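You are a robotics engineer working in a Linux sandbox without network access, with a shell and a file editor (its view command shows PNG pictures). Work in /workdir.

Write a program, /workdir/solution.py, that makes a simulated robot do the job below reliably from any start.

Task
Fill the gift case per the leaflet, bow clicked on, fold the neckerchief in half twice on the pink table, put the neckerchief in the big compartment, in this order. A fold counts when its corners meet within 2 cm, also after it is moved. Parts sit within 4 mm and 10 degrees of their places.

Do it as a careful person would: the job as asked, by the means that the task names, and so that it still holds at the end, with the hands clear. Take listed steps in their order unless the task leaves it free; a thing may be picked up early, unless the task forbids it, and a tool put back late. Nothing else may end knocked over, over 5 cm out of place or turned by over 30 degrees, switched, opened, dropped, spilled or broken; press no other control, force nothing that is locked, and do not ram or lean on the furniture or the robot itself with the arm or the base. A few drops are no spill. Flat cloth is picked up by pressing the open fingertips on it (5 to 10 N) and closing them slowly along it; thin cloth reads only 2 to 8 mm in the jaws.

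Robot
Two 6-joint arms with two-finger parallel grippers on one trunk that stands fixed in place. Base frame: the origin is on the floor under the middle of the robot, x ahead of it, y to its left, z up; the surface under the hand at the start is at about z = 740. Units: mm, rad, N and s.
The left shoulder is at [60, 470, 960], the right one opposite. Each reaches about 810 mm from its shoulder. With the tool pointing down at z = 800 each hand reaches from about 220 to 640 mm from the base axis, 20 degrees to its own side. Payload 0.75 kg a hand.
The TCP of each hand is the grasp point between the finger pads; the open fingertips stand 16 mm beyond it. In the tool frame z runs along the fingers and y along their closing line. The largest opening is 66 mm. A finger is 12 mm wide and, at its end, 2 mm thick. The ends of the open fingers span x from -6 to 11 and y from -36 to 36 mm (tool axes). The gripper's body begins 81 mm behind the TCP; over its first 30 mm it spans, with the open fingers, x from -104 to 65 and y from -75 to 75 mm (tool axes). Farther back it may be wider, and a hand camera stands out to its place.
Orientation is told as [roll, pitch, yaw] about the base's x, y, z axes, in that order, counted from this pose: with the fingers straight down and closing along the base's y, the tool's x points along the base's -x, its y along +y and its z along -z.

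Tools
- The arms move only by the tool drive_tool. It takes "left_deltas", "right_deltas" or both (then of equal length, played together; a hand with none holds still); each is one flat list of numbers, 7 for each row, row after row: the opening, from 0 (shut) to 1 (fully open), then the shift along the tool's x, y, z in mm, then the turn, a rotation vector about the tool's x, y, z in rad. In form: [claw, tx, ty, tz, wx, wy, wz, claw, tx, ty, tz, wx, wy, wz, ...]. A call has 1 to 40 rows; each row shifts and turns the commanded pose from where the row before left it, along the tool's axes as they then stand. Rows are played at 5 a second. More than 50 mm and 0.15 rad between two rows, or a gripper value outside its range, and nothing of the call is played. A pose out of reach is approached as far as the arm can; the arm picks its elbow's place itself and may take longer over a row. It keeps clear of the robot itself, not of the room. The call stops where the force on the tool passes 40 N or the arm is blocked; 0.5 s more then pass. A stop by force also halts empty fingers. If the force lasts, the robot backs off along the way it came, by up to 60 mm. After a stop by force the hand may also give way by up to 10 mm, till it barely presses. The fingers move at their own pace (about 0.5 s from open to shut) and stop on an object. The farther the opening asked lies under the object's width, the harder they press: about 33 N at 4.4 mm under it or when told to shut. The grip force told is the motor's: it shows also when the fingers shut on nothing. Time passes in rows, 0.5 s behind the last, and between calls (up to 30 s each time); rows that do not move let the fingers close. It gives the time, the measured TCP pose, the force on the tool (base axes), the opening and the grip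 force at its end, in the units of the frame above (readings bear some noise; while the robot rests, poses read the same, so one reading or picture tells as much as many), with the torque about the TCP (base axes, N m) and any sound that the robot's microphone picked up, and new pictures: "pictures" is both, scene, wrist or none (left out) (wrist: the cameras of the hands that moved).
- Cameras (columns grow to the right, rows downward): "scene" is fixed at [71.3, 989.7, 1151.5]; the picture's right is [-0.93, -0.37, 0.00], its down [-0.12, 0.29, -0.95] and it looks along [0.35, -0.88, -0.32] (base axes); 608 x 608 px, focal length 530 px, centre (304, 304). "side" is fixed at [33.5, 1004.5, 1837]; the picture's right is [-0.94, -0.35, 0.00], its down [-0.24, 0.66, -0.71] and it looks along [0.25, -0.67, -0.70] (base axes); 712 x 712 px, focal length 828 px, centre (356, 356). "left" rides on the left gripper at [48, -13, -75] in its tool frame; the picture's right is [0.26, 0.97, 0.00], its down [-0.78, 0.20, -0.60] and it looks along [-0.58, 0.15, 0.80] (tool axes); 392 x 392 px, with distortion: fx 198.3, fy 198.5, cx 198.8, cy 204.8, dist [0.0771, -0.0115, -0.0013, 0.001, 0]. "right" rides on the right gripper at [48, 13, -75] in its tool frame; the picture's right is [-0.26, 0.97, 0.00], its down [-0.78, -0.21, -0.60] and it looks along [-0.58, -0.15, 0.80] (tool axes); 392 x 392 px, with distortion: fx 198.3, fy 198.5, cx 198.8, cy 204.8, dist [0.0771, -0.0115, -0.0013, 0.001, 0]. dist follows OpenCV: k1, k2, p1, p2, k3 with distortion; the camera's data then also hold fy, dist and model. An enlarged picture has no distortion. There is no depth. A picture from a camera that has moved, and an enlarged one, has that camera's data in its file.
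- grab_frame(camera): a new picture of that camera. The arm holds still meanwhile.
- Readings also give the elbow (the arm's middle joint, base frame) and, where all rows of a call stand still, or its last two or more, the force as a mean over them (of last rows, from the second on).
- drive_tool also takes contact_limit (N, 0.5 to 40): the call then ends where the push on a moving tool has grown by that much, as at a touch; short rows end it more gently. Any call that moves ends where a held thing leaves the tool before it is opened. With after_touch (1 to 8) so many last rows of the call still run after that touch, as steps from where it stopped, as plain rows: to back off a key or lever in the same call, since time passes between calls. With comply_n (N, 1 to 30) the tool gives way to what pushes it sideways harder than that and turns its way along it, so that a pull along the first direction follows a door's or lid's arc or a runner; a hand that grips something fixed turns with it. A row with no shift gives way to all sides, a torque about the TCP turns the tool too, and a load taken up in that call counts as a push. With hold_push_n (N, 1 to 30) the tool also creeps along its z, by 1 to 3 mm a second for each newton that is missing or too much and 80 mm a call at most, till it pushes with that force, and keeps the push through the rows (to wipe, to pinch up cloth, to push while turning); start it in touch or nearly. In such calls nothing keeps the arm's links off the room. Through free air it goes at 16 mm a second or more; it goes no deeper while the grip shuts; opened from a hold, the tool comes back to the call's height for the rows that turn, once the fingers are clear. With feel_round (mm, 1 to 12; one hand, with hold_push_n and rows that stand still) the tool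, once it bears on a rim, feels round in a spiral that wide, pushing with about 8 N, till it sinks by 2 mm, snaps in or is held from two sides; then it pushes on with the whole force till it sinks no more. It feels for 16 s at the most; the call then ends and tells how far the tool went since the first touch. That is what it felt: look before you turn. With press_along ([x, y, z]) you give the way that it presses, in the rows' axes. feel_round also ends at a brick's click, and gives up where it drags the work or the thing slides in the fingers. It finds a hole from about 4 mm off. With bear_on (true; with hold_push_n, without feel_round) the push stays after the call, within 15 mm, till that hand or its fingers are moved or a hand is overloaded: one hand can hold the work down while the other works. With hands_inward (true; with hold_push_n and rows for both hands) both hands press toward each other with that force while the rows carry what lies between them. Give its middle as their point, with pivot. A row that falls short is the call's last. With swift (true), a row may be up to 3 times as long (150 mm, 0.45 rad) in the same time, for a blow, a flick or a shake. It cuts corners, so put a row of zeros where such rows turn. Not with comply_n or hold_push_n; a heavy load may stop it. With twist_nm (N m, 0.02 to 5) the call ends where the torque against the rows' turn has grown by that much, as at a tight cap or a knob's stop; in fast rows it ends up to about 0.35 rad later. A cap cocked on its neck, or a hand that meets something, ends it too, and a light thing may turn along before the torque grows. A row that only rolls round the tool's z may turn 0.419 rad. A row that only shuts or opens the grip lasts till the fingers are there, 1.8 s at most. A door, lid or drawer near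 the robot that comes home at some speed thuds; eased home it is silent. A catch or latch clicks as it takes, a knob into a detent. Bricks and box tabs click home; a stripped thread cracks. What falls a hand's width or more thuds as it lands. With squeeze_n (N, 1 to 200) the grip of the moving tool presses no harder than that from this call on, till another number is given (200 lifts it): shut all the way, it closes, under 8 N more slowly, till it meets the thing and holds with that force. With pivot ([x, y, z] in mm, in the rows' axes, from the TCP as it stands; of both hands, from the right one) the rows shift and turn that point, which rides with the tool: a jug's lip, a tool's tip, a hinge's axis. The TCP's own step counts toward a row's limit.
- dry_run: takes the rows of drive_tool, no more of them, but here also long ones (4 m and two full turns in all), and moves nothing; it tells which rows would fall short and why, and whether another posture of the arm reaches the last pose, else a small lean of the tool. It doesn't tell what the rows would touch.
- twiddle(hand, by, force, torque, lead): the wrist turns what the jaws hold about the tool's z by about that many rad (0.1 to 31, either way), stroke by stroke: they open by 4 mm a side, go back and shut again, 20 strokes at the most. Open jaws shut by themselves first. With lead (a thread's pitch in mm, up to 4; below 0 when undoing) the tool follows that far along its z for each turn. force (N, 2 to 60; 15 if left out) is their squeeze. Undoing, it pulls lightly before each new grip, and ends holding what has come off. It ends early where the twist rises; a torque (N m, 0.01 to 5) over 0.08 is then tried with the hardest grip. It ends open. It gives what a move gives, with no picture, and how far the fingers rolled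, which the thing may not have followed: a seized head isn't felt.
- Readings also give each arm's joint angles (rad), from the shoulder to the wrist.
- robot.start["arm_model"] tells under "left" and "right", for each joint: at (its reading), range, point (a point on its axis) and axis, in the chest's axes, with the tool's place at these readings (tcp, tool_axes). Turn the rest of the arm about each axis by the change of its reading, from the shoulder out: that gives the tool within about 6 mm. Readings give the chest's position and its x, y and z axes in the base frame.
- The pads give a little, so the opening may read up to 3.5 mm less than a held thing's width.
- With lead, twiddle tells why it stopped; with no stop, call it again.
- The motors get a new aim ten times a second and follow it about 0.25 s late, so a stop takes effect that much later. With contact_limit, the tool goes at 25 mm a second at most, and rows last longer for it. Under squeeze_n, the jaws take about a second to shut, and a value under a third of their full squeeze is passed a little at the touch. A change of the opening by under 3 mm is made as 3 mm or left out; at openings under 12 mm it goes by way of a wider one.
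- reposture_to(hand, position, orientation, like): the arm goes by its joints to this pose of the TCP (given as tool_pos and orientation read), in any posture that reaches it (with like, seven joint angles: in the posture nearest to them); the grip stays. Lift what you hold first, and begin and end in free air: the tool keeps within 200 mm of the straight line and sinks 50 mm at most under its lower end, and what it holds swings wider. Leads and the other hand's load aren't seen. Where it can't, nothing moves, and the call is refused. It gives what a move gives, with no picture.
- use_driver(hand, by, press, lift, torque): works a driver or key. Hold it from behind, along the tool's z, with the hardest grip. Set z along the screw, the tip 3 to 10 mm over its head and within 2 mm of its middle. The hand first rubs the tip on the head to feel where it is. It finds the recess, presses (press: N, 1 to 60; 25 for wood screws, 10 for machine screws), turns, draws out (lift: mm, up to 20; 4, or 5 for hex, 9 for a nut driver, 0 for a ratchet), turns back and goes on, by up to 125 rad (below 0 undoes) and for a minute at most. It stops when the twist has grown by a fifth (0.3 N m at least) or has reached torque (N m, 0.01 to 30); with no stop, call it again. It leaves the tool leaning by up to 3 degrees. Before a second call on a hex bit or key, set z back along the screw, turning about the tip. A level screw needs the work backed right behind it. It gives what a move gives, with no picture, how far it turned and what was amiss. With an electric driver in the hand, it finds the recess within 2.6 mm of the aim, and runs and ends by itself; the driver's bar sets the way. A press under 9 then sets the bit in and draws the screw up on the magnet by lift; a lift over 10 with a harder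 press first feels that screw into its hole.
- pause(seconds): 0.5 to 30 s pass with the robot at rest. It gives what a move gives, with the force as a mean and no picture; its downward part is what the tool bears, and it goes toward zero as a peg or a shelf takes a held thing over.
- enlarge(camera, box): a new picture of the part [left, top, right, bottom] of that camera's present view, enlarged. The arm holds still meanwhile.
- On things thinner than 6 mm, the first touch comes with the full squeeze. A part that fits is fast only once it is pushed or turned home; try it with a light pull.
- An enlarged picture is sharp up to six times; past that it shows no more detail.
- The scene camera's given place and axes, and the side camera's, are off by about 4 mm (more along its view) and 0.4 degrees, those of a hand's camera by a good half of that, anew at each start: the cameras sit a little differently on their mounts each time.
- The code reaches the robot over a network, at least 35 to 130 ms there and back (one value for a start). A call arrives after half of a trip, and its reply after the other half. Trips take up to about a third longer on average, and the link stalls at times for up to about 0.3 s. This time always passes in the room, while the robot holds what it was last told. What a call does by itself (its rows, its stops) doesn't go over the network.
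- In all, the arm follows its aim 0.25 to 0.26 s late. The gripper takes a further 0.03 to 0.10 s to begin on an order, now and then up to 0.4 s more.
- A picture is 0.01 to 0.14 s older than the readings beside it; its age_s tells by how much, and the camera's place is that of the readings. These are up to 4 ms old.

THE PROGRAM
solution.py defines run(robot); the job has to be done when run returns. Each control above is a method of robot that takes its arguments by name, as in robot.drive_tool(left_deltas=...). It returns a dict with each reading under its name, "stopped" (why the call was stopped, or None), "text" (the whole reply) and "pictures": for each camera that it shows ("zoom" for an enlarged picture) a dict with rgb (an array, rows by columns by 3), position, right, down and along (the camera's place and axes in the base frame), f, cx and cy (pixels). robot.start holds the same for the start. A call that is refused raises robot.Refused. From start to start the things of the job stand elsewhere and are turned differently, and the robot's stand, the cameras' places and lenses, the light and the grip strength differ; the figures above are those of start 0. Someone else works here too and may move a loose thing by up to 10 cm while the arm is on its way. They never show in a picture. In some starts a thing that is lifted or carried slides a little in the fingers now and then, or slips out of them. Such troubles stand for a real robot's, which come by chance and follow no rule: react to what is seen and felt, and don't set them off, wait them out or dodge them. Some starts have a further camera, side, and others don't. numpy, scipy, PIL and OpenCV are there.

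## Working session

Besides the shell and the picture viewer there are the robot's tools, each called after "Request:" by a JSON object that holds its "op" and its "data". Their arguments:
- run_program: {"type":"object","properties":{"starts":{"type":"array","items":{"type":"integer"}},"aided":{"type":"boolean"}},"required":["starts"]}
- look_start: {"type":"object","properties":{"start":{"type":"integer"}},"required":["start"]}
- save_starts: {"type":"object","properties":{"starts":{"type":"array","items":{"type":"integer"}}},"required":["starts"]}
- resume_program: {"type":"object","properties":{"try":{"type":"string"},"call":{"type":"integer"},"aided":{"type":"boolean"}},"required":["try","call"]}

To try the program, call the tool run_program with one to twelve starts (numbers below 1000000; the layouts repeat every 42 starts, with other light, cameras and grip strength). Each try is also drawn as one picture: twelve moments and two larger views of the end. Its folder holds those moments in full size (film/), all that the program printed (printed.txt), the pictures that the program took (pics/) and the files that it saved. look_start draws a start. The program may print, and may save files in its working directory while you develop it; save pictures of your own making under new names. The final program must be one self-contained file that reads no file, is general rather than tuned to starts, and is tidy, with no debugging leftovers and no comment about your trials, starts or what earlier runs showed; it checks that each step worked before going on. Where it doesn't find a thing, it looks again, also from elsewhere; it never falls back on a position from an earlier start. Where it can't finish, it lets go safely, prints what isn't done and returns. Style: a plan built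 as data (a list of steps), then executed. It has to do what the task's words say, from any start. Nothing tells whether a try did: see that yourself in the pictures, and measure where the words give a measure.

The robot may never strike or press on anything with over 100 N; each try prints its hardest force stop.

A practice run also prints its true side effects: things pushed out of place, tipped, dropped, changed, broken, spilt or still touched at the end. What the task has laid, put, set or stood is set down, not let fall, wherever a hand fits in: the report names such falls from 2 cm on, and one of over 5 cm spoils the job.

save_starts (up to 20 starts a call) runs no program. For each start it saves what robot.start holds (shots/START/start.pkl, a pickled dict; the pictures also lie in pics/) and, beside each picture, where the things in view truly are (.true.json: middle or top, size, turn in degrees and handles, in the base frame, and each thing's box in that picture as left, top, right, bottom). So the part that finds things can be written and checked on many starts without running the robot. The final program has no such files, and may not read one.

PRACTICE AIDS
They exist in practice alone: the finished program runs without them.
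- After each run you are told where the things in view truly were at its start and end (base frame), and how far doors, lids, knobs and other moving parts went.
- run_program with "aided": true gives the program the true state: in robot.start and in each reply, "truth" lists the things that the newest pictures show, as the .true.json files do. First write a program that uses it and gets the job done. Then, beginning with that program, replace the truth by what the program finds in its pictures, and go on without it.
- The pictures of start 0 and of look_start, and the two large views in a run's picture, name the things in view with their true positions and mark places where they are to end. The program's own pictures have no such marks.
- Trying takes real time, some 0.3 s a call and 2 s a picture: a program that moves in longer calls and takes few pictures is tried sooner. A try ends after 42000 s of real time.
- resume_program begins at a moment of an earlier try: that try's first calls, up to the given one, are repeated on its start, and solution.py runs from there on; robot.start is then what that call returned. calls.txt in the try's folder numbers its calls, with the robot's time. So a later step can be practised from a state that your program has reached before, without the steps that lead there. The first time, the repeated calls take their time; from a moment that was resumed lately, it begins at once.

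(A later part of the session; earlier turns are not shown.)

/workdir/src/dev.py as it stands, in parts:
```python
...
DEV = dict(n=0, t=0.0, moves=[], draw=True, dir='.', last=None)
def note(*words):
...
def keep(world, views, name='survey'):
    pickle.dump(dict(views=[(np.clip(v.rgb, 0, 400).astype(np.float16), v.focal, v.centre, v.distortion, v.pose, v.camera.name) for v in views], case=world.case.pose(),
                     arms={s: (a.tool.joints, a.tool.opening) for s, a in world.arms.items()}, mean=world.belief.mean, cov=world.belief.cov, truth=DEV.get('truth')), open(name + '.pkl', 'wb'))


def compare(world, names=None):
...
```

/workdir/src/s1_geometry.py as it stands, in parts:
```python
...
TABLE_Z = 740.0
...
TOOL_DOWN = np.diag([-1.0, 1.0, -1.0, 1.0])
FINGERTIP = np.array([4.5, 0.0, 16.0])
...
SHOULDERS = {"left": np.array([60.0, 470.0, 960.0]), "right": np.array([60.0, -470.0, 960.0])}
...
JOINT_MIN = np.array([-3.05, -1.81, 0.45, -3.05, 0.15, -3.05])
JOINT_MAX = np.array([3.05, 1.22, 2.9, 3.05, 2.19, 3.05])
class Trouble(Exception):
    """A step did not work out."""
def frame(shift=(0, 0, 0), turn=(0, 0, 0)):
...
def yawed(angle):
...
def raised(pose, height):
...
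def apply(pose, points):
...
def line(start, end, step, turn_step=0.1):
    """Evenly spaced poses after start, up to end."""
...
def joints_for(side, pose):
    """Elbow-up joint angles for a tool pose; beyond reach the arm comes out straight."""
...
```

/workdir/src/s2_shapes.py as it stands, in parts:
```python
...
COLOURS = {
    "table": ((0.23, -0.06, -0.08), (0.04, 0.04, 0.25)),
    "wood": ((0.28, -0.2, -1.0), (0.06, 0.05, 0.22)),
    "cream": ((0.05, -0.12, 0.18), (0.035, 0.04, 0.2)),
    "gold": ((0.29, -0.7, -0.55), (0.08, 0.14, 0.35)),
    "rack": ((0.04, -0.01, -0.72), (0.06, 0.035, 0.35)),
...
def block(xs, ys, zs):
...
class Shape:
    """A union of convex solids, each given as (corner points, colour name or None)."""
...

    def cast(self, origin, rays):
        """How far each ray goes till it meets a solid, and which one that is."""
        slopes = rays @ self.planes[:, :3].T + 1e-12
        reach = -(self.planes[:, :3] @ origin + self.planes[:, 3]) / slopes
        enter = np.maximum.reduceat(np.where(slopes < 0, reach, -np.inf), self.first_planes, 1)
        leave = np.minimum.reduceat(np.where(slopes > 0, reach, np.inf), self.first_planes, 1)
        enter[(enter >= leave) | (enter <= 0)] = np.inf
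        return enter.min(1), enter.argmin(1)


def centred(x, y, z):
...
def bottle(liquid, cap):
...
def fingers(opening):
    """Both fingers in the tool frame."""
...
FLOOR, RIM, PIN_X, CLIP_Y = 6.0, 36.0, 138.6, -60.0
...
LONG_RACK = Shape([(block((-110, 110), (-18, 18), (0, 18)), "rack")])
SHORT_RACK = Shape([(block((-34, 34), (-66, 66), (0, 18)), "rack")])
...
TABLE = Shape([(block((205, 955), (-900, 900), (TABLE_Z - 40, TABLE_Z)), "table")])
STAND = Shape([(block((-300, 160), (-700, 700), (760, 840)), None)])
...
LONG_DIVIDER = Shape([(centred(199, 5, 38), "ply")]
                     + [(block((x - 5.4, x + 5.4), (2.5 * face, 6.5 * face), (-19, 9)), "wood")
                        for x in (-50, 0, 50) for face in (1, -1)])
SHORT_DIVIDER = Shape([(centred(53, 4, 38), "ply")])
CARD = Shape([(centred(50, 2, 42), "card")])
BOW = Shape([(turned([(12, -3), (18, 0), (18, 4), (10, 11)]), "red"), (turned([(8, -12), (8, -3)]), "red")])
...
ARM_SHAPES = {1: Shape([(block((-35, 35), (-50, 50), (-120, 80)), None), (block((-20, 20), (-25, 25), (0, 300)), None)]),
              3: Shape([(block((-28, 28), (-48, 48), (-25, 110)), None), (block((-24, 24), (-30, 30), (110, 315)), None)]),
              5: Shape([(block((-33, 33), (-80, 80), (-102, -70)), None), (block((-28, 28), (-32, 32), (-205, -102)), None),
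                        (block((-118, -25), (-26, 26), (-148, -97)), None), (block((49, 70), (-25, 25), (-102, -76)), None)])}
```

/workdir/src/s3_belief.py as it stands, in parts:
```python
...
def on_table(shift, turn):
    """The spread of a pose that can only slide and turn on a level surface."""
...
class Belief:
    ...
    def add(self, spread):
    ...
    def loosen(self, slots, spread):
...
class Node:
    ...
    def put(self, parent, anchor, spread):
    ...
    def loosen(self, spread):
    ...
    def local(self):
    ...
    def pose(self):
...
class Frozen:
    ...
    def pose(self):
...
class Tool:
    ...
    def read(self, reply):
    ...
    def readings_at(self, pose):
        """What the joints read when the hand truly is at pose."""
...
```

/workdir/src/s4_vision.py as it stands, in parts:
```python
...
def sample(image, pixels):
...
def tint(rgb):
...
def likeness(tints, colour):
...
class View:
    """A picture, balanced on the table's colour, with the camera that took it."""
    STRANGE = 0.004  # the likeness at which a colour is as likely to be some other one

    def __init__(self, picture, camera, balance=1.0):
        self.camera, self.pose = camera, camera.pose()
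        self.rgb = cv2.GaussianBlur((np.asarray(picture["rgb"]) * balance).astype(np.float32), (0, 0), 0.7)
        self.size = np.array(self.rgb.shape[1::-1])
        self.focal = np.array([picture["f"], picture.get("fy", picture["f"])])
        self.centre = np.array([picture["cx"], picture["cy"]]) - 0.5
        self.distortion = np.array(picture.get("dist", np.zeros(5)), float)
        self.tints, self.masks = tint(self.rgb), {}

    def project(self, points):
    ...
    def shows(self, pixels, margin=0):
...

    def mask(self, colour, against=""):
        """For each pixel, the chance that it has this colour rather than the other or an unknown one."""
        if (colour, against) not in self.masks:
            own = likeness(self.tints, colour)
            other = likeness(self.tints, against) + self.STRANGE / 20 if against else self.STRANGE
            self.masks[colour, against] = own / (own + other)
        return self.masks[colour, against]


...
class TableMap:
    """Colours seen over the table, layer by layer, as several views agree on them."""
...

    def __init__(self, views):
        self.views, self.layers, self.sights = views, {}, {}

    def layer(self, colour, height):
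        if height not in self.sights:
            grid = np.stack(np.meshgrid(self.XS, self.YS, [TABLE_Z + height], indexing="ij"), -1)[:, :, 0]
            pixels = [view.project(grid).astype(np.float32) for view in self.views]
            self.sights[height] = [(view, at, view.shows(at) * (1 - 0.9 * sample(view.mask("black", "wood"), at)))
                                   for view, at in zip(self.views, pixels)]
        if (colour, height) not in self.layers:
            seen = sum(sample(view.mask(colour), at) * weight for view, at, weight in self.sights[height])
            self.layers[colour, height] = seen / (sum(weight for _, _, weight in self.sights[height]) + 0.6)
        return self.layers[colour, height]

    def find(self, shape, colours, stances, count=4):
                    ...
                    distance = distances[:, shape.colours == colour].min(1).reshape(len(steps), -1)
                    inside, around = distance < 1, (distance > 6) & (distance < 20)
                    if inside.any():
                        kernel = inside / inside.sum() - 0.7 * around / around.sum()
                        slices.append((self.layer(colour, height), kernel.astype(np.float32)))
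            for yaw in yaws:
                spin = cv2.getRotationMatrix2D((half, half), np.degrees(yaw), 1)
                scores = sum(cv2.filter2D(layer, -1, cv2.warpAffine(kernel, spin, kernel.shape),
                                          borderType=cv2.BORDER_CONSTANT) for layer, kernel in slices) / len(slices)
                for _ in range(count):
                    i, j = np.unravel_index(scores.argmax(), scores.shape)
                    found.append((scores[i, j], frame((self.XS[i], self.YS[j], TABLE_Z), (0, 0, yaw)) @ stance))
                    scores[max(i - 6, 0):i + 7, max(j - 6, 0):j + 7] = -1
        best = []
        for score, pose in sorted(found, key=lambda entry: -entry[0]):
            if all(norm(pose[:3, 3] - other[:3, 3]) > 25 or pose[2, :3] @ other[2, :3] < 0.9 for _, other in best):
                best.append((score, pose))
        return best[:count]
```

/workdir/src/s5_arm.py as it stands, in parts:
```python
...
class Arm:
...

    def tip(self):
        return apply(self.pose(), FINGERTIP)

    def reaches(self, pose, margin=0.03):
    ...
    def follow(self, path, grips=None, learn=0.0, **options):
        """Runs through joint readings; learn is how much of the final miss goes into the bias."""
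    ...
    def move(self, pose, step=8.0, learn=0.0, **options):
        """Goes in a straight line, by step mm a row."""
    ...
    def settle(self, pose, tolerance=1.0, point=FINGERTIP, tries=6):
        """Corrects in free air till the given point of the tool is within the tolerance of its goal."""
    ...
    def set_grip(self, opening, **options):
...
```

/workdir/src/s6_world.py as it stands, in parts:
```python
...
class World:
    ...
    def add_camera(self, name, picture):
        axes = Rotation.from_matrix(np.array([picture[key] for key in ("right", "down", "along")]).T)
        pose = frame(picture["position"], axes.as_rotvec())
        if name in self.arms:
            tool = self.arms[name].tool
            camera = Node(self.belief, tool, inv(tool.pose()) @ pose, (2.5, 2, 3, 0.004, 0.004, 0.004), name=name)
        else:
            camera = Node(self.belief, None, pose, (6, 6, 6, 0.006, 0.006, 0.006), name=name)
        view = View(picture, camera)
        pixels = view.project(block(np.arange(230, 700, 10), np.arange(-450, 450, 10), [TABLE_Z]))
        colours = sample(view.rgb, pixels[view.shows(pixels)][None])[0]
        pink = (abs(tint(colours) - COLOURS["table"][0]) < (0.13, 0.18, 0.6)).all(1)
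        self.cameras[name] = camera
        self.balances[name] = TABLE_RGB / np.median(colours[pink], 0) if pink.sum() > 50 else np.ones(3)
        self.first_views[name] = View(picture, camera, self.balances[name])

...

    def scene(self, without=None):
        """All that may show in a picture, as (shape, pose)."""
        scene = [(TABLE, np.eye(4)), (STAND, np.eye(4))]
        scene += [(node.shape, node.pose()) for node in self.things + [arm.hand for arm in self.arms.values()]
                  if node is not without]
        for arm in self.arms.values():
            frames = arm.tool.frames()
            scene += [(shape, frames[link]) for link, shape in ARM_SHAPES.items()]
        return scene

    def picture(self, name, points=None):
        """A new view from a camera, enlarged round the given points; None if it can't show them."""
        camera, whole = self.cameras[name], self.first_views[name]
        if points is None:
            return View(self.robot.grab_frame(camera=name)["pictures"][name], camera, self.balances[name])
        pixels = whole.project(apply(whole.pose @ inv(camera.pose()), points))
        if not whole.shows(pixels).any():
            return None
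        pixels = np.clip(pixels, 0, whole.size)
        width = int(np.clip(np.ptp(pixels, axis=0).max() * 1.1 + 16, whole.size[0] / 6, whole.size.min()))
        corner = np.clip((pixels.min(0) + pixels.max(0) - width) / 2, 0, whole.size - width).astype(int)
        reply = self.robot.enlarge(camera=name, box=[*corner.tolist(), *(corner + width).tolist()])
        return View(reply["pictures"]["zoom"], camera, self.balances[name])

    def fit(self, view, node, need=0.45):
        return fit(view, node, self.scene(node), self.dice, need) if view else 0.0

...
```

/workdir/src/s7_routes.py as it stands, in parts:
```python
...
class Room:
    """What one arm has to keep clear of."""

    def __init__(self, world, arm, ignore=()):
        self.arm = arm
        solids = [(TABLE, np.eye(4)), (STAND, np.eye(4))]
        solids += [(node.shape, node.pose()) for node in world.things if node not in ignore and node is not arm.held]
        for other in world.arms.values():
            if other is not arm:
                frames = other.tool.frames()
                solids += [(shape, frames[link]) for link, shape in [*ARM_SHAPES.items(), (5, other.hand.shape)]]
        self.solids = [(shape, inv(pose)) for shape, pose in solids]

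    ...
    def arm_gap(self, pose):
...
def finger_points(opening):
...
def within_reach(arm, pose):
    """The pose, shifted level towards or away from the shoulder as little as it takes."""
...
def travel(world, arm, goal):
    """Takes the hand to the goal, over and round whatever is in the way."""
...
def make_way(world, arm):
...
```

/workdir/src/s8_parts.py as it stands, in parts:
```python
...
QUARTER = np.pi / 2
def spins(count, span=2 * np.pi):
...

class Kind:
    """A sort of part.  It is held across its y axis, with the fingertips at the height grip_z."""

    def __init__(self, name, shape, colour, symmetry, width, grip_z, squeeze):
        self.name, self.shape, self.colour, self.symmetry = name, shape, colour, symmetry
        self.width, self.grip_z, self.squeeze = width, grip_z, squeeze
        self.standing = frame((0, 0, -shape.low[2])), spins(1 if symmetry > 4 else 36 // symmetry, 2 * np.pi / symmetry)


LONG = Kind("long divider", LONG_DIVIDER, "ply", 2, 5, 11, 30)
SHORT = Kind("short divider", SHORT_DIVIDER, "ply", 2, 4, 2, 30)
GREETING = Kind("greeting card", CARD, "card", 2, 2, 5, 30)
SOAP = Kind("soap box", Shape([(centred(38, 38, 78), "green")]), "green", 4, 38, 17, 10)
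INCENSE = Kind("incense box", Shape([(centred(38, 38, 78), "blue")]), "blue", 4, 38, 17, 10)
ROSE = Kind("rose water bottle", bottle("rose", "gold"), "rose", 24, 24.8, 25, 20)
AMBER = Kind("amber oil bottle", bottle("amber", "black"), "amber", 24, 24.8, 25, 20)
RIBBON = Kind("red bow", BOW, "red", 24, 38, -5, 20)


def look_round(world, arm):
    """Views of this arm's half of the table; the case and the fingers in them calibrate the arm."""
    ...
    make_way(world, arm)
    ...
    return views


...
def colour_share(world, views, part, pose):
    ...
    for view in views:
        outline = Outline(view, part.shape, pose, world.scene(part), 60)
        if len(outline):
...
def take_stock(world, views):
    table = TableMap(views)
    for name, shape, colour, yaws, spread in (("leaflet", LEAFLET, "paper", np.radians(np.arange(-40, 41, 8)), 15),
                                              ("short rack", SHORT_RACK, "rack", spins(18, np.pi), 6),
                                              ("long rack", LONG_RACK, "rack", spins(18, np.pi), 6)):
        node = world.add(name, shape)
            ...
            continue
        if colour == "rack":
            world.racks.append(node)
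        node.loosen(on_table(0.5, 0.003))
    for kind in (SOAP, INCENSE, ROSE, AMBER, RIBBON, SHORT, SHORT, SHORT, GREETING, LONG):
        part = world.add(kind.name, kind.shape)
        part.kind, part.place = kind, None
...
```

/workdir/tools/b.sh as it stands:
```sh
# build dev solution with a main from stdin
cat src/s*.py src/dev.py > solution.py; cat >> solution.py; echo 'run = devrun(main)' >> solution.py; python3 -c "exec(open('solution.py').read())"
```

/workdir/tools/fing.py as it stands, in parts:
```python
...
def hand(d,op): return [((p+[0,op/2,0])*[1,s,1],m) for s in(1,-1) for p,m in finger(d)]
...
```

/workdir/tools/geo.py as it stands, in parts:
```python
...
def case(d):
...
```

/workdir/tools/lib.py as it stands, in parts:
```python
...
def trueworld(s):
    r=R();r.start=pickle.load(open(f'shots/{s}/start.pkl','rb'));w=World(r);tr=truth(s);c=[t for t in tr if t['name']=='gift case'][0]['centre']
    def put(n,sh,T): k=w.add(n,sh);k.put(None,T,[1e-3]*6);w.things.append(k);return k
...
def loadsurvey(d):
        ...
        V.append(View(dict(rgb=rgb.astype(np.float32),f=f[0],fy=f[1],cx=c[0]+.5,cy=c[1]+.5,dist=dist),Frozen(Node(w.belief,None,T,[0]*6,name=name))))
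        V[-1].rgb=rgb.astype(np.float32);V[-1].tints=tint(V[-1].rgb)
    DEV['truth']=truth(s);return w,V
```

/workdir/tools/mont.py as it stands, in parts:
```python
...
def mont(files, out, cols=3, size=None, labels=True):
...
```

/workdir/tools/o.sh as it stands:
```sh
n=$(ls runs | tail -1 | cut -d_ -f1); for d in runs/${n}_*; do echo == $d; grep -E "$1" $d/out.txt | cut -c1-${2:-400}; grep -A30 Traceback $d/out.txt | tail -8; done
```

View /workdir/tmp/a.png

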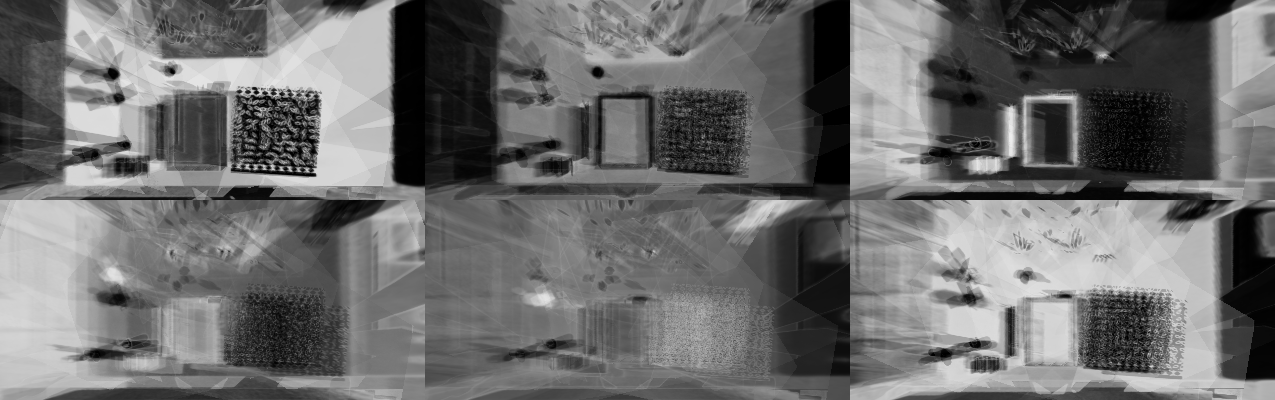

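View /workdir/tmp/b.png

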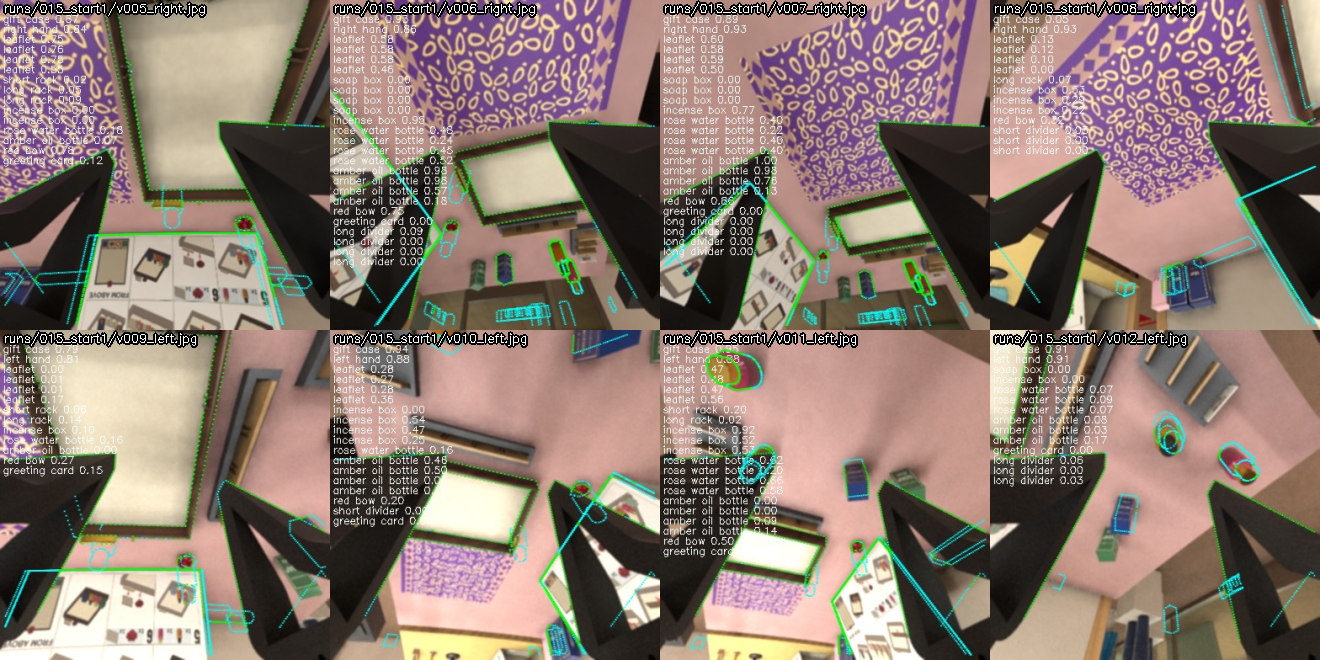

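```bash
cd /workdir && cat > tools/ed.py <<'E'
def ed(f,*pairs):
    import glob
    f=glob.glob(f'src/{f}*')[0];s=open(f).read()
    for a,b in zip(pairs[::2],pairs[1::2]):
        if isinstance(a,tuple):
            assert s.count(a[0])==1,(s.count(a[0]),a[0]);i=s.index(a[0]);j=s.index(a[1],i+1) if a[1] else len(s);s=s[:i]+b+s[j:]
        else:
            assert s.count(a)==1,(s.count(a),a);s=s.replace(a,b)
    open(f,'w').write(s)
E
python3 - <<'E'
exec(open('tools/ed.py').read())
ed('s4',('    STRANGE = ','        self.rgb ='),'''    STRANGE = 0.0002  # the likeness of any pixel to colours that are not listed

    def __init__(self, picture, camera, balance=1.0, arms=()):
        self.camera, self.pose, self.arms = camera, camera.pose(), list(arms)
''',
'self.tints, self.masks = tint(self.rgb), {}','self.tints, self.likenesses, self.masks = tint(self.rgb), {}, {}',
('    def mask(','\n\ndef cast'),'''    def grid(self, count):
        steps = (np.arange(count) + 0.5) / count
        return np.stack(np.meshgrid(steps, steps), -1).reshape(-1, 2) * self.size

    def mask(self, colour, against=""):
        """For each pixel, the chance that it has this colour rather than the other, or any other."""
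        if (colour, against) not in self.masks:
            rivals = [colour, against] if against else list(COLOURS)
            for name in set(rivals) - set(self.likenesses):
                self.likenesses[name] = likeness(self.tints, name)
            total = sum(self.likenesses[name] for name in rivals) + self.STRANGE
            self.masks[colour, against] = self.likenesses[colour] / total
        return self.masks[colour, against]
''',
('    def __init__(self, views):','        if (colour, height) not in'),'''    def __init__(self, views, known=()):
        self.views, self.layers, self.sights = views, {}, {}
        self.depths = [np.minimum(cast(view, view.arms + [(STAND, np.eye(4)), *known], view.grid(100))[0], 1e4)
                       for view in views]
        patches = cv2.findContours(cv2.erode(np.uint8(self.layer("table", 1) > 0.55), np.ones((7, 7))),
                                   cv2.RETR_EXTERNAL, cv2.CHAIN_APPROX_SIMPLE)[0]
        patches = [patch for patch in patches if cv2.contourArea(patch) > 300]
        self.top = np.full((len(self.XS), len(self.YS)), not patches, np.uint8)
        if patches:
            cv2.fillConvexPoly(self.top, cv2.convexHull(np.vstack(patches)), 1)
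        self.top &= np.any([norm(self.grid(0) - shoulder, axis=2) < 850 for shoulder in SHOULDERS.values()], 0)

    def grid(self, height):
        return np.stack(np.meshgrid(self.XS, self.YS, [TABLE_Z + height], indexing="ij"), -1)[:, :, 0]

    def layer(self, colour, height):
        if height not in self.sights:
            self.sights[height] = []
            for view, depth in zip(self.views, self.depths):
                at, distance = view.project(self.grid(height)), norm(self.grid(height) - view.pose[:3, 3], axis=2)
                free = cv2.erode(depth.reshape(100, 100).astype(np.float32), np.ones((3, 3)))
                sharpness = np.minimum(1, 2.5 * view.focal[0] / distance) ** 2
                weight = view.shows(at) * (sample(free, at / view.size * 100 - 0.5) > distance) * sharpness
                self.sights[height].append((view, at.astype(np.float32), weight.astype(np.float32)))
''',
'''borderType=cv2.BORDER_CONSTANT) for layer, kernel in slices) / len(slices)
''','''borderType=cv2.BORDER_CONSTANT) for layer, kernel in slices)
                scores *= self.top / len(slices)
''')
ed('s6',('    def scene(','    def picture'),'''    def scene(self, without=None):
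        """The things on the table and the furniture, as (shape, pose)."""
        return [(TABLE, np.eye(4)), (STAND, np.eye(4))] + [(node.shape, node.pose()) for node in self.things
                                                           if node is not without]

    def arm_shapes(self):
        return [entry for arm in self.arms.values() for entry in arm.shapes()]

    def develop(self, name, picture):
        """A view in which the known things have their usual brightness."""
        view = View(picture, self.cameras[name], self.balances[name], self.arm_shapes())
        pixels = view.grid(24)
        colours, tints = cast(view, self.scene() + view.arms, pixels)[3], sample(view.tints, pixels[None])[0]
        excess = [0.0] * 10
        for colour, weight in (("table", 4), ("cream", 2), ("rack", 1), ("wood", 1), ("purple", 1)):
            misses = tints[colours == colour] - COLOURS[colour][0]
            excess += list(misses[norm(misses[:, :2], axis=1) < 0.12, 2]) * weight
        return View(picture, view.camera, self.balances[name] * np.exp(-1.1 * np.median(excess)), view.arms)

''','''return View(self.robot.grab_frame(camera=name)["pictures"][name], camera, self.balances[name])''','''return self.develop(name, self.robot.grab_frame(camera=name)["pictures"][name])''',
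'''return View(reply["pictures"]["zoom"], camera, self.balances[name])''','''return self.develop(name, reply["pictures"]["zoom"])''',
'View(picture, camera, self.balances[name])','View(picture, camera, self.balances[name], self.arm_shapes())',
'''        return fit(view, node, self.scene(node), self.dice, need) if view else 0.0''','''        if view is None:
            return 0.0
        others = self.scene(node) + [entry for entry in view.arms if entry[0] is not node.shape]
        return fit(view, node, others, self.dice, need)''')
ed('s5','''    def tip(self):''','''    def shapes(self):
        frames = self.tool.frames()
        return [(shape, frames[link]) for link, shape in [*ARM_SHAPES.items(), (5, self.hand.shape)]]

    def tip(self):''')
ed('s7',('        for other in world.arms.values():\n            if other is not arm:\n                frames','        self.solids'),'''        solids += [entry for other in world.arms.values() if other is not arm for entry in other.shapes()]
''')
ed('s8','world.scene(part), 60)','world.scene(part) + view.arms, 60)',
'''    table = TableMap(views)
    for name''','''    table = TableMap(views, world.scene()[2:])
    for name''','''        if colour == "rack":
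            world.racks.append(node)
''','''        if colour == "rack":
            world.racks.append(node)
        else:
            table = TableMap(views, world.scene()[2:])
''')
ed('dev',"v.pose, v.camera.name) for v in views]","v.pose, v.camera.name) for v in views], vs=[[p for s, p in v.arms] for v in views]")
s=open('tools/lib.py').read()
s=s.replace("V[-1].rgb=rgb","V[-1].arms=list(zip([x for x,_ in w.arm_shapes()],k['vs'][len(V)-1])) if 'vs' in k else [(fingers(66),T@inv(w.cameras[name].local()))] if name in w.arms else w.arm_shapes()\n        V[-1].rgb=rgb")
open('tools/lib.py','w').write(s)
E
cat > tmp/c.py <<'E'
exec(open('tools/lib.py').read())
DEV['draw']=False
for s in(0,1,10,13):
    w,V=loadsurvey(f'runs/015_start{s}');t=time.time();take_stock(w,V);print('ERR time',time.time()-t)
m=TableMap(V,w.scene()[2:4])
mont([cv2.cvtColor((m.layer(c,h)*(255*(0.3+0.7*m.top)))[::-1,::-1].astype(np.uint8),8) for c,h in(('table',1),('rack',14),('ply',30),('green',54),('blue',54),('card',30))],'tmp/a.png',3)
E
python3 tmp/c.py > tmp/o1; grep -E 'ERR|MISS' tmp/o1; head -32 tmp/o1 | grep cand | cut -c13-
```

```text
0 ERR gift  [  0.   0. -25.] 0; leaflet @[679. -22. 740.] -1; short r @[284. 316. 740.] -0; long ra @[414. 202. 740.] 0; soap  [-1.   1.6  0. ] -4; incen [2.1 0.9 0. ] -2; rose  [-0.5  2.5  0. ] 0; amber [0.2 0.5 0. ] 0; red b [2.4 0.2 0. ] 0; short [-0.6  0.6  0. ] -0; short [-0.8  1.8  0. ] -0; short [-0.9  1.9  0. ] -0; greet [-0.7 -0.5  0. ] 0; long  [0.1 1.5 0. ] -0 MISSING []
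ERR time 9.40273642539978
0 MISSING leaflet
0 ERR gift  [  0.   0. -25.] 0; short r @[285. 315. 740.] -0; long ra @[414. 176. 740.] 0; soap  [0.9 2.4 0. ] -5; incen [1.  3.1 0. ] 0; rose  [0.1 1.4 0. ] 0; amber [-0.4  2.4  0. ] 0; red b [ 1.6 -0.5  0. ] 0; short [-0.9  4.1  0. ] -0; short [-2.6  2.1  0. ] -0; short [-1.4  2.8  0. ] -0; greet [-0.   1.2  0. ] -0; long  [ 1.   6.5 -6. ] 0 MISSING []
ERR time 7.997961521148682
0 ERR gift  [ -0.   0. -25.] 0; leaflet @[655.  12. 740.] 6; short r @[285. 214. 740.] -1; long ra @[415. 103. 740.] -1; soap  [-0.5 -0.5  0. ] -2; incen [-0.9 -0.4  0. ] -2; rose  [-0.5 -0.2  0. ] 0; amber [0.3 0.9 0. ] 0; red b [-0.2 -0.1  0. ] 0; short [-0.1 -2.   0. ] -1; short [-0.6  1.8  0. ] -1; short [-0.9  1.4  0. ] 0; greet [0.2 0.3 0. ] -1; long  [-0.7 -2.6  0. ] -1 MISSING []
ERR time 6.888832330703735
0 ERR gift  [ -0.   0. -25.] 0; leaflet @[693. 193. 740.] -13; short r @[286. 513. 740.] -0; long ra @[414. 401. 740.] 1; soap  [2.4 0.3 0. ] 1; incen [0.5 0.  0. ] 0; rose  [ 1.3 -0.1  0. ] 0; amber [1.3 0.5 0. ] 0; red b [ 1.3 -0.4  0. ] 0; short [0.5 0.9 0. ] -0; short [0.7 0.2 0. ] -1; short [0.6 0.1 0. ] -1; greet [ 0.8 -0.4  0. ] -0; long  [ 0.7 -2.   0. ] 1 MISSING []
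ERR time 6.687905550003052
leaflet [690. -22. 740.] [684.4 -23.  740. ] 0.15 0.78
leaflet [690. -50. 740.] [684.4 -23.8 740. ] 0.14 0.73
leaflet [690. -78. 740.] [684.6 -25.9 740. ] 0.14 0.66
leaflet [690.  14. 740.] [684.5 -22.8 740. ] 0.14 0.78
short rack [462. 198. 740.] [464.7 216.7 740. ] 0.33 0.45
short rack [378. 194. 740.] [374.9 216.4 740. ] 0.32 0.41
short rack [410. 198. 740.] [411.  216.2 740. ] 0.31 0.38
short rack [290. 314. 740.] [288.9 314.5 740. ] 0.30 0.78
long rack [422. 198. 740.] [419.  201.1 740. ] 0.47 0.97
long rack [450. 198. 740.] [453.  201.1 740. ] 0.40 0.74
long rack [394. 198. 740.] [393.7 201.  740. ] 0.39 0.79
long rack [366. 198. 740.] [373.1 201.  740. ] 0.33 0.78
soap box [442. 406. 779.] [439.9 408.4 779. ] 0.55 0.82
soap box [450. 378. 779.] [456.  382.8 779. ] 0.33 0.29
soap box [438. 434. 779.] [440.4 409.2 779. ] 0.29 0.77
incense box [642. 434. 779.] [648.  431.7 779. ] 0.53 0.78
incense box [670. 426. 779.] [648.5 431.4 779. ] 0.34 0.77
incense box [682. 398. 779.] [679. 402. 779.] 0.21 0.20
rose water bottle [626. 142. 785.] [626.5 143.3 785. ] 0.45 0.99
amber oil bottle [342. 462. 785.] [345.1 459.3 785. ] 0.35 0.89
amber oil bottle [354. 434. 785.] [345.1 459.2 785. ] 0.18 0.85
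amber oil bottle [334. 490. 785.] [339.  472.7 785. ] 0.17 0.65
red bow [698. 266. 752.] [695.4 267.  752. ] 0.46 0.92
short divider [289.  332.5 765. ] [289.3 332.3 765. ] 0.61 0.86
short divider [288.7 260.5 765. ] [289.2 261.6 765. ] 0.55 0.87
short divider [288.9 296.5 765. ] [289.  297.7 765. ] 0.41 0.82
greeting card [289.2 368.5 767. ] [289.3 367.2 767. ] 0.68 0.75
long divider [478. 294. 759.] [483.1 289.3 759. ] 0.26 0.80
long divider [510. 282. 759.] [483.1 289.3 759. ] 0.22 0.80
long divider [450. 298. 759.] [434.5 299.5 759. ] 0.22 0.51
long divider [538. 274. 759.] [531.7 277.7 759. ] 0.19 0.57
```

```bash
cd /workdir && python3 - <<'E'
exec(open('tools/ed.py').read())
ed('s8',('class Kind:','def look_round'),'''class Kind:
    """A sort of part.  It is held across its y axis, with the fingertips at one of the grips (x, z)."""

    def __init__(self, name, shape, colour, symmetry, width, grips, squeeze):
        self.name, self.shape, self.colour, self.symmetry = name, shape, colour, symmetry
        self.width, self.grips, self.squeeze = width, grips, squeeze
        self.standing = frame((0, 0, -shape.low[2])), spins(1 if symmetry > 4 else 36 // symmetry, 2 * np.pi / symmetry)


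LONG = Kind("long divider", LONG_DIVIDER, "ply", 2, 5, [(22, 2)], 30)
SHORT = Kind("short divider", SHORT_DIVIDER, "ply", 2, 4, [(0, 2)], 30)
GREETING = Kind("greeting card", CARD, "card", 2, 2, [(0, 3)], 30)
SOAP = Kind("soap box", Shape([(centred(38, 38, 78), "green")]), "green", 4, 38, [(0, 15)], 12)
INCENSE = Kind("incense box", Shape([(centred(38, 38, 78), "blue")]), "blue", 4, 38, [(0, 15)], 12)
ROSE = Kind("rose water bottle", bottle("rose", "gold"), "rose", 24, 24.8, [(0, 25)], 25)
AMBER = Kind("amber oil bottle", bottle("amber", "black"), "amber", 24, 24.8, [(0, 25)], 25)
RIBBON = Kind("red bow", BOW, "red", 24, 38, [(0, -5)], 25)


''','''("short rack", SHORT_RACK, "rack", spins(18, np.pi), 6),
                                              ("long rack", LONG_RACK, "rack", spins(18, np.pi), 6)):''','''("long rack", LONG_RACK, "rack", spins(18, np.pi), 6),
                                              ("short rack", SHORT_RACK, "rack", spins(18, np.pi), 6)):''','''        else:
            table = TableMap''','''        table = TableMap''')
E
cat > src/s9_assembly.py <<'E'


# ---------------------------------------------------------------------------------------------
# Filling the case
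# ---------------------------------------------------------------------------------------------

class Place:
    """Where a part belongs in the case, and the way in: (x, y, z, roll) off that pose, last at the bottom."""

    def __init__(self, middle, yaw, way):
        self.pose = frame(middle, (0, 0, yaw))
        self.way = [frame(np.add(middle, step[:3]), (step[3], 0, 0)) @ yawed(yaw) for step in way]
        self.height = way[0][2]


# One end first, against its wall, then level.
ONE_END_FIRST = [(0, 2.5, 39, 0.045), (0, 2.5, 29.5, 0.045), (0, -1.5, 29.5, 0.045), (0, -1, 25, 0), (0, 0, 19, 0)]
# Down behind the long divider, against it, then along it.
ALONG_DIVIDER = [(-2.5, 0, 42, 0), (-2.5, 0, 34, 0), (1.2, 0, 33, 0), (1, 0, 26, 0), (0, 0, 20, 0)]
INTO_CELL = [(0, 0, 44, 0), (0, 0, 22, 0)]
INTO_CLIP = [(0, 0, 18, 0), (0, 0, 6, 0)]
ONTO_PIN = [(0, 0, 12, 0), (0, 0, 4, 0)]


def strain(arm, pose, lift):
    """How awkward a pose is for the arm; infinite if it, or the pose so much higher, is out of reach."""
    lean = np.arccos(-pose[2, 2])
    if lean > 1.25:
        return np.inf
    joints = arm.tool.readings_at(pose)
    margin = min((joints - JOINT_MIN).min(), (JOINT_MAX - joints).min())
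    if margin < 0.04 or not arm.reaches(raised(pose, lift)):
        return np.inf
    return lean + 0.05 / margin + 0.08 * abs(joints[5]) + 0.1 * abs(joints[3])


def best_turn(room, kind, pose, grasp, opening, lift):
    """Of the tool poses that the part's symmetry allows for a grasp: (cost, pose) of the best."""
    options = [pose @ yawed(angle) @ grasp for angle in spins(kind.symmetry)]
    best = np.inf, None
    for cost, option in sorted(((strain(room.arm, o, lift), o) for o in options), key=lambda entry: entry[0]):
        if cost >= best[0]:
            break
        gap = min(room.gap(apply(option, finger_points(opening)), 15), room.arm_gap(option) - 6)
        if gap > 1 and cost + 2 / gap < best[0]:
            best = cost + 2 / gap, option
    return best


def plan_grasp(world, part, start, goal, lift):
    """The best (cost, arm, tool pose) to take a part at start so that it can be set down at goal."""
    kind, best = part.kind, (np.inf, None, None)
    for arm in world.arms.values():
        room = Room(world, arm, [part], parked=True)
        for (x, z), tilt in itertools.product(kind.grips, np.radians(sorted(range(-150, 151, 5), key=abs))):
            grasp = frame((x, 0, z), (0, tilt, 0)) @ TOOL_DOWN @ frame(-FINGERTIP)
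            leans = [np.arccos(np.clip(-(pose @ grasp)[2, 2], -1, 1)) for pose in (start, goal) if pose[2, 2] > 0.9]
            if sum(leans) < best[0]:
                setting = best_turn(room, kind, goal, grasp, kind.width + 8, lift)[0]
                if setting < best[0]:
                    taking, pose = best_turn(room, kind, start, grasp, kind.width + 18, 25)
                    if setting + taking < best[0]:
                        best = setting + taking, arm, pose
    return best


def around(node, margin):
    low, high = node.shape.low - margin, node.shape.high + margin
    return apply(node.pose(), block(*zip(low, high)))


def sight_part(world, arm, part, margin):
    """Measures a loose part and its surroundings from where the hand is."""
    view = world.picture(arm.side, around(part, margin))
    for node in [arm.hand, world.case] + world.racks:
        world.fit(view, node)
    part.loosen(on_table(2, 0.04))
    return world.fit(view, part) > 0.45


def take(world, part, goal, lift):
    """Picks the part up so that it can be set down at the goal; gives the arm that holds it."""
    kind = part.kind
    cost, arm, pose = plan_grasp(world, part, part.pose(), goal, lift)
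    if arm is None:
        raise Trouble("no way to grasp it")
    note("take", part.name, arm.side, cost, np.degrees(joints_for(arm.side, pose)), np.degrees(np.arccos(-pose[2, 2])))  # DEV
    grasp = inv(part.pose()) @ pose
    make_way(world, arm)
    arm.grip = kind.width + 18
    above = apply(part.pose(), part.shape.points)[:, 2].max() + 14 - apply(pose, FINGERTIP)[2]
    travel(world, arm, within_reach(arm, raised(pose, above)))
    if not sight_part(world, arm, part, 25):
        raise Trouble("it is not where it was")
    pose = part.pose() @ grasp
    arm.settle(within_reach(arm, raised(pose, above - 8)), 2.0)
    arm.move(pose)
    arm.settle(pose, np.array([1.3, 1.3, 2.0]), tries=4)
    arm.set_grip(0, squeeze_n=kind.squeeze)
    note("gripped", arm.tool.opening)  # DEV
    if abs(arm.tool.opening - kind.width + 1) > 4.5:
        raise Trouble("the fingers missed it")
    held = inv(grasp)
    held[[0, 2], 3] = (inv(arm.pose()) @ part.pose())[[0, 2], 3]
    part.put(arm.tool, held, (1.5, 0.3, 1.5, 0.015, 0.04, 0.015))
    arm.held = part
    arm.move(raised(arm.pose(), 20))
    return arm


def sight_held(world, arm, place):
    """Measures the held part and the case together."""
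    part = arm.held
    points = np.r_[around(part, 5), apply(world.case.pose() @ place.pose, centred(70, 70, 30))]
    shares = []
    for name in [arm.side] + world.fixed_cameras:
        view = world.picture(name, points)
        for node in [world.case] + [other for other in world.parts if other.place and other.kind in (LONG, SHORT)]:
            world.fit(view, node)
        shares.append(world.fit(view, part))
        note("held", name, shares[-1], world.belief.mean[part.slots] * [1, 1, 1, 57, 57, 57])  # DEV
    compare(world, [part.name])  # DEV
    return max(shares) > 0.45


def seat(world, arm, place):
    part, kind = arm.held, arm.held.kind
    room = Room(world, arm)
    pose = best_turn(room, kind, world.case.pose() @ place.pose, inv(part.local()), kind.width + 8, place.height)[1]
    if pose is None:
        raise Trouble("its place is out of reach")
    spin = inv(world.case.pose() @ place.pose) @ pose @ part.local()

    def tool_for(spot):
        return world.case.pose() @ spot @ spin @ inv(part.local())

    travel(world, arm, within_reach(arm, raised(tool_for(place.way[0]), 6)))
    if not sight_held(world, arm, place):
        raise Trouble("it is not in the hand")
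    arm.settle(tool_for(place.way[0]), np.array([0.9, 0.9, 1.5]), part.local()[:3, 3])
    path = [tool_for(place.way[0])]
    for spot in place.way[1:]:
        path += line(path[-1], tool_for(spot), 3, 0.015)
    arm.follow([arm.tool.readings_at(pose) for pose in path[1:]])
    note("entered", arm.pose()[:3, 3] - path[-1][:3, 3], arm.force)  # DEV
    if arm.pose()[2, 3] > path[-1][2, 3] + 5:
        raise Trouble("it did not go in")
    arm.move(raised(tool_for(place.pose), -1), step=5)
    note("down", arm.pose()[:3, 3] - tool_for(place.pose)[:3, 3], arm.force)  # DEV
    arm.set_grip(kind.width + 9)
    arm.held = None
    world.case.loosen(on_table(1.5, 0.01))
    part.put(world.case, place.pose @ spin, (1, 1, 1, 0.02, 0.02, 0.02))
    arm.move(within_reach(arm, raised(arm.pose(), 35)))
    view = world.picture(arm.side, around(part, 40))
    note("seated", world.fit(view, world.case), world.fit(view, part), world.belief.mean[part.slots] * [1, 1, 1, 57, 57, 57])  # DEV
    world.picture("scene")  # DEV
    note("TRUE", [(t["centre"], t["yaw"], t.get("tilt")) for t in DEV.get("truth", []) if t["name"] in (part.name, "gift case")])  # DEV
    part.place = place


def fit_part(world, kind, place):
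    part = next(p for p in world.parts if p.kind is kind and p.place is None)
    arm = take(world, part, world.case.pose() @ place.pose, place.height)
    seat(world, arm, place)
E
cat > src/sz_plan.py <<'E'


# ---------------------------------------------------------------------------------------------
# The plan
# ---------------------------------------------------------------------------------------------

CELL_X = -108.25
PLAN = [
    ("look round", survey, ()),
    ("long divider", fit_part, (LONG, Place((-79, 0, FLOOR + 19), QUARTER, ONE_END_FIRST))),
    *[("short divider", fit_part, (SHORT, Place((CELL_X, y, FLOOR + 19), 0, ALONG_DIVIDER))) for y in (-50, 0, 50)],
    ("incense box", fit_part, (INCENSE, Place((CELL_X, -75.5, FLOOR + 39), 0, INTO_CELL))),
    ("soap box", fit_part, (SOAP, Place((CELL_X, 75.5, FLOOR + 39), 0, INTO_CELL))),
    ("amber oil bottle", fit_part, (AMBER, Place((CELL_X, -25, FLOOR + 45), 0, INTO_CELL))),
    ("rose water bottle", fit_part, (ROSE, Place((CELL_X, 25, FLOOR + 45), 0, INTO_CELL))),
    ("greeting card", fit_part, (GREETING, Place((PIN_X, CLIP_Y, RIM + 21), QUARTER, INTO_CLIP))),
    ("bow", fit_part, (RIBBON, Place((PIN_X, 0, RIM + 12), 0, ONTO_PIN))),
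]
E
python3 - <<'E'
exec(open('tools/ed.py').read())
ed('s7','ignore=()):','ignore=(), parked=False):','if other is not arm for entry','if other is not arm and not parked for entry')
ed('s9','lean = np.arccos(-pose[2, 2])\n','lean = np.arccos(np.clip(-pose[2, 2], -1, 1))\n')
E
sh tools/b.sh <<'E'
def main(robot):
    world=World(robot)
    for name,f,a in PLAN:
        note('STEP',name);f(world,*a)
E
```

```text
(no output)
```

Request:
{"op": "run_program", "data": {"starts": [0,6], "aided": true}}

```text
start 0: the program ran to its end; ended at 112 s after 68 calls; force stops 0; side effects: wg short2 is still touched; wg long is still touched; picture: runs/016_start0/film.png
truly, at the start (base frame, mm): long divider middle [478.0, 289.0, 759.0], turned 167.0 degrees; short divider middle [285.0, 333.0, 765.0], turned -90.0 degrees; short divider middle [285.0, 297.0, 765.0], turned -90.0 degrees; short divider middle [285.0, 261.0, 765.0], turned -90.0 degrees; greeting card middle [285.0, 369.0, 767.0], turned 0.0 degrees; soap box middle [436.0, 408.0, 779.0], turned 125.0 degrees; rose water bottle middle [622.0, 142.0, 785.0], turned 11.0 degrees; amber oil bottle middle [340.0, 460.0, 785.0], turned 117.0 degrees; incense box middle [641.0, 432.0, 779.0], turned -112.0 degrees; red bow middle [688.0, 268.0, 752.0], turned 171.0 degrees; neckerchief middle [443.0, -317.0, 740.0], its own corners [[266.0, -155.0, 740.0], [281.0, -494.0, 740.0], [620.0, -479.0, 740.0], [605.0, -140.0, 740.0]], 100% lying open; pink table top [580.0, -70.0, 740.0], turned -90.0 degrees; big compartment top [447.0, 45.0, 746.0], turned -90.0 degrees; gift case middle [415.0, 45.0, 765.0], turned -90.0 degrees
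truly, at the end (base frame, mm): long divider middle [355.0, -108.0, 780.0], turned 114.0 degrees; short divider middle [285.0, 333.0, 765.0], turned -90.0 degrees; short divider middle [285.0, 297.0, 765.0], turned -90.0 degrees; short divider middle [310.0, -7.0, 795.0], turned -88.0 degrees; greeting card middle [285.0, 369.0, 767.0], turned 0.0 degrees; soap box middle [436.0, 408.0, 779.0], turned 125.0 degrees; rose water bottle middle [622.0, 142.0, 785.0], turned 11.0 degrees; amber oil bottle middle [340.0, 460.0, 785.0], turned 117.0 degrees; incense box middle [641.0, 432.0, 779.0], turned -112.0 degrees; red bow middle [688.0, 268.0, 752.0], turned 171.0 degrees; neckerchief middle [479.0, -367.0, 740.0], its own corners [[308.0, -224.0, 740.0], [334.0, -558.0, 740.0], [670.0, -511.0, 740.0], [623.0, -175.0, 740.0]], 100% lying open; big compartment top [457.0, -65.0, 746.0], turned -66.0 degrees; gift case middle [428.0, -78.0, 765.0], turned -66.0 degrees; gift case leaflet middle [770.0, -20.0, 873.0], turned -90.0 degrees

start 6: the program ran to its end; ended at 113 s after 69 calls; force stops 0; side effects: wg short1 is still touched; picture: runs/016_start6/film.png
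truly, at the start (base frame, mm): long divider middle [415.0, 202.0, 765.0], turned 0.0 degrees; short divider middle [285.0, 333.0, 765.0], turned -90.0 degrees; short divider middle [285.0, 297.0, 765.0], turned -90.0 degrees; short divider middle [285.0, 261.0, 765.0], turned -90.0 degrees; greeting card middle [285.0, 369.0, 767.0], turned 0.0 degrees; soap box middle [480.0, 416.0, 779.0], turned 10.0 degrees; rose water bottle middle [722.0, 339.0, 785.0], turned 175.0 degrees; amber oil bottle middle [609.0, 175.0, 785.0], turned -69.0 degrees; incense box middle [618.0, 265.0, 779.0], turned 105.0 degrees; red bow middle [475.0, 271.0, 752.0], turned -138.0 degrees; neckerchief middle [437.0, -290.0, 740.0], its own corners [[325.0, -77.0, 740.0], [224.0, -402.0, 740.0], [549.0, -503.0, 740.0], [650.0, -178.0, 740.0]], 100% lying open; pink table top [580.0, -70.0, 740.0], turned -90.0 degrees; big compartment top [447.0, 45.0, 746.0], turned -90.0 degrees; gift case middle [415.0, 45.0, 765.0], turned -90.0 degrees
truly, at the end (base frame, mm): long divider middle [336.0, 44.0, 765.0], turned -90.0 degrees; short divider middle [285.0, 333.0, 765.0], turned -90.0 degrees; short divider middle [307.0, -4.0, 794.0], turned -89.0 degrees; short divider middle [285.0, 261.0, 765.0], turned -90.0 degrees; greeting card middle [285.0, 369.0, 767.0], turned 0.0 degrees; soap box middle [480.0, 416.0, 779.0], turned 10.0 degrees; rose water bottle middle [722.0, 339.0, 785.0], turned 175.0 degrees; amber oil bottle middle [609.0, 175.0, 785.0], turned -69.0 degrees; incense box middle [618.0, 265.0, 779.0], turned 105.0 degrees; red bow middle [475.0, 271.0, 752.0], turned -138.0 degrees; neckerchief middle [437.0, -290.0, 740.0], its own corners [[325.0, -77.0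, 740.0], [224.0, -402.0, 740.0], [549.0, -503.0, 740.0], [650.0, -178.0, 740.0]], 100% lying open; big compartment top [447.0, 45.0, 746.0], turned -90.0 degrees; gift case middle [415.0, 45.0, 765.0], turned -90.0 degrees
```

```bash
cd /workdir && sh tools/o.sh '^[0-9]+ [^c]|real' 200
```

```text
== runs/016_start0
0 STEP look round
42 ERR gift  [  0.   0. -25.] 0; leaflet @[679. -21. 740.] -0; long ra @[415. 202. 740.] -1; short r @[284. 315. 740.] -1; soap  [0.3 1.9 0. ] 0; incen [1.5 3.1 0. ] -2; rose  [1.2 0.8 0. ] 0; amber [
42 STEP long divider
42 take long divider left 0.55 [-22.5  40.4  84.9   0.   54.7  -9.4] 0.00
56 settle 3 [-0.6  0.7 -0.5]
59 settle 1 [ 0.7 -0.1 -0.4]
59 gripped 3.80
66 held left 0.81 [ 0.  -0.2  1.2 -0.6 -0.4 -0.4]
66 held scene 0.76 [-0.5  0.3  4.4 -0.  -2.3 -0.3]
66 held side 0.81 [-0.8  0.4  5.   0.  -2.3 -0.3]
66 ERR long  [-1.4  0.4  1.9] -1 MISSING []
72 settle 5 [-0.2 -0.1 -0.9]
76 entered [ 1.8  1.  -0.3] [-0.8  1.4  2.2]
78 down [ 2.3 -0.3 11. ] [-3.7  8.4 19.7]
81 seated 0.67 0.71 [ 5.5  0.2  0.6  1.2  2.2 -1.5]
81 TRUE [([339.0, 45.0, 780.0], 90.0, 9), ([415.0, 43.0, 765.0], -89.0, 0)]
81 STEP short divider
81 take short divider left 0.77 [-41.8  16.6 129.1   0.   34.3 -41.4] 0.00
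90 settle 2 [0.9 0.7 0.2]
95 settle 3 [-0.9  0.9 -0.8]
95 gripped 2.90
101 held left 0.37 [0. 0. 0. 0. 0. 0.]
101 held scene 0.36 [0. 0. 0. 0. 0. 0.]
101 held side 0.70 [-0.6  0.  -0.1  0.   0.3 -0. ]
101 ERR short [  33.8 -150.1    2. ] 21; short [-91.7 121.  -40. ] 20; short [ -87.9 -143.3    0. ] 21 MISSING []
108 settle 5 [ 0.3 -1.   1. ]
112 entered [ 3.5  0.9 11.4] [-6.1 12.  19.9]
real 117.83389782905579 cpu 13.941214593
  File "solution.py", line 1247, in fit_part
    seat(world, arm, place)
    ~~~~^^^^^^^^^^^^^^^^^^^
  File "solution.py", line 1229, in seat
    raise Trouble("it did not go in")
<run_path>.Trouble: it did not go in

real 117.83389782905579 cpu 13.941214593
== runs/016_start6
0 STEP look round
43 ERR gift  [  0.   0. -25.] 0; leaflet @[ 754. -300.  740.] 47; long ra @[417. 202. 740.] -1; short r @[284. 316. 740.] 0; soap  [-0.1  1.4  0. ] 0; incen [-0.3  2.1  0. ] 35; rose  [0.3 0.7 0. ] 0;
43 STEP long divider
43 take long divider left 0.68 [-34.5  37.7  88.8   0.   53.5 -34.6] 0.00
58 settle 4 [-0.3 -0.7  0.8]
63 settle 3 [-0.2 -0.2  0.6]
63 gripped 3.80
71 held left 0.89 [-0.5  0.  -0.2  0.1  0.3 -0.1]
71 held scene 0.87 [-0.4 -0.  -1.1 -0.2 -0.5 -0.2]
71 held side 0.90 [-0.3 -0.1 -1.2 -0.1 -0.5 -0.2]
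71 ERR long  [ 0.3 -1.2 -0.1] 0 MISSING []
78 settle 5 [-0.2  1.8 -3.2]
81 entered [ 0.5 -0.6 -0.4] [-0.7  1.3  0.8]
83 down [ 0.2 -1.1  0.7] [ 1.4 -0.5  1.8]
86 seated 0.68 0.86 [-0.3 -1.1 -0.1  0.  -0.3 -0.1]
86 TRUE [([336.0, 44.0, 765.0], -90.0, 0), ([415.0, 45.0, 765.0], -90.0, 0)]
86 STEP short divider
86 take short divider left 0.79 [-35.9  14.1 133.7   0.   32.2 -35.9] 0.00
96 settle 3 [-0.5 -0.9 -0. ]
99 settle 2 [ 0.5 -0.8 -0.2]
99 gripped 2.90
105 held left 0.81 [-0.1  0.  -1.   0.   0.9 -0.1]
105 held scene 0.88 [-1.2  0.3  1.   0.5  0.8  0.2]
105 held side 0.00 [-1.2  0.3  1.   0.5  0.7  0.2]
105 ERR short [ 0.6 -2.9 -0.6] -0; short [ 0.7 -0.4  0. ] -0; short [-0.4  3.   0. ] -0 MISSING []
110 settle 4 [ 0.4  0.3 -1. ]
113 entered [ 1.2 -0.1  6.7] [-1.6  1.   8.6]
real 103.41541743278503 cpu 13.393980916
  File "solution.py", line 1247, in fit_part
    seat(world, arm, place)
    ~~~~^^^^^^^^^^^^^^^^^^^
  File "solution.py", line 1229, in seat
    raise Trouble("it did not go in")
<run_path>.Trouble: it did not go in

real 103.41541743278503 cpu 13.393980916
```

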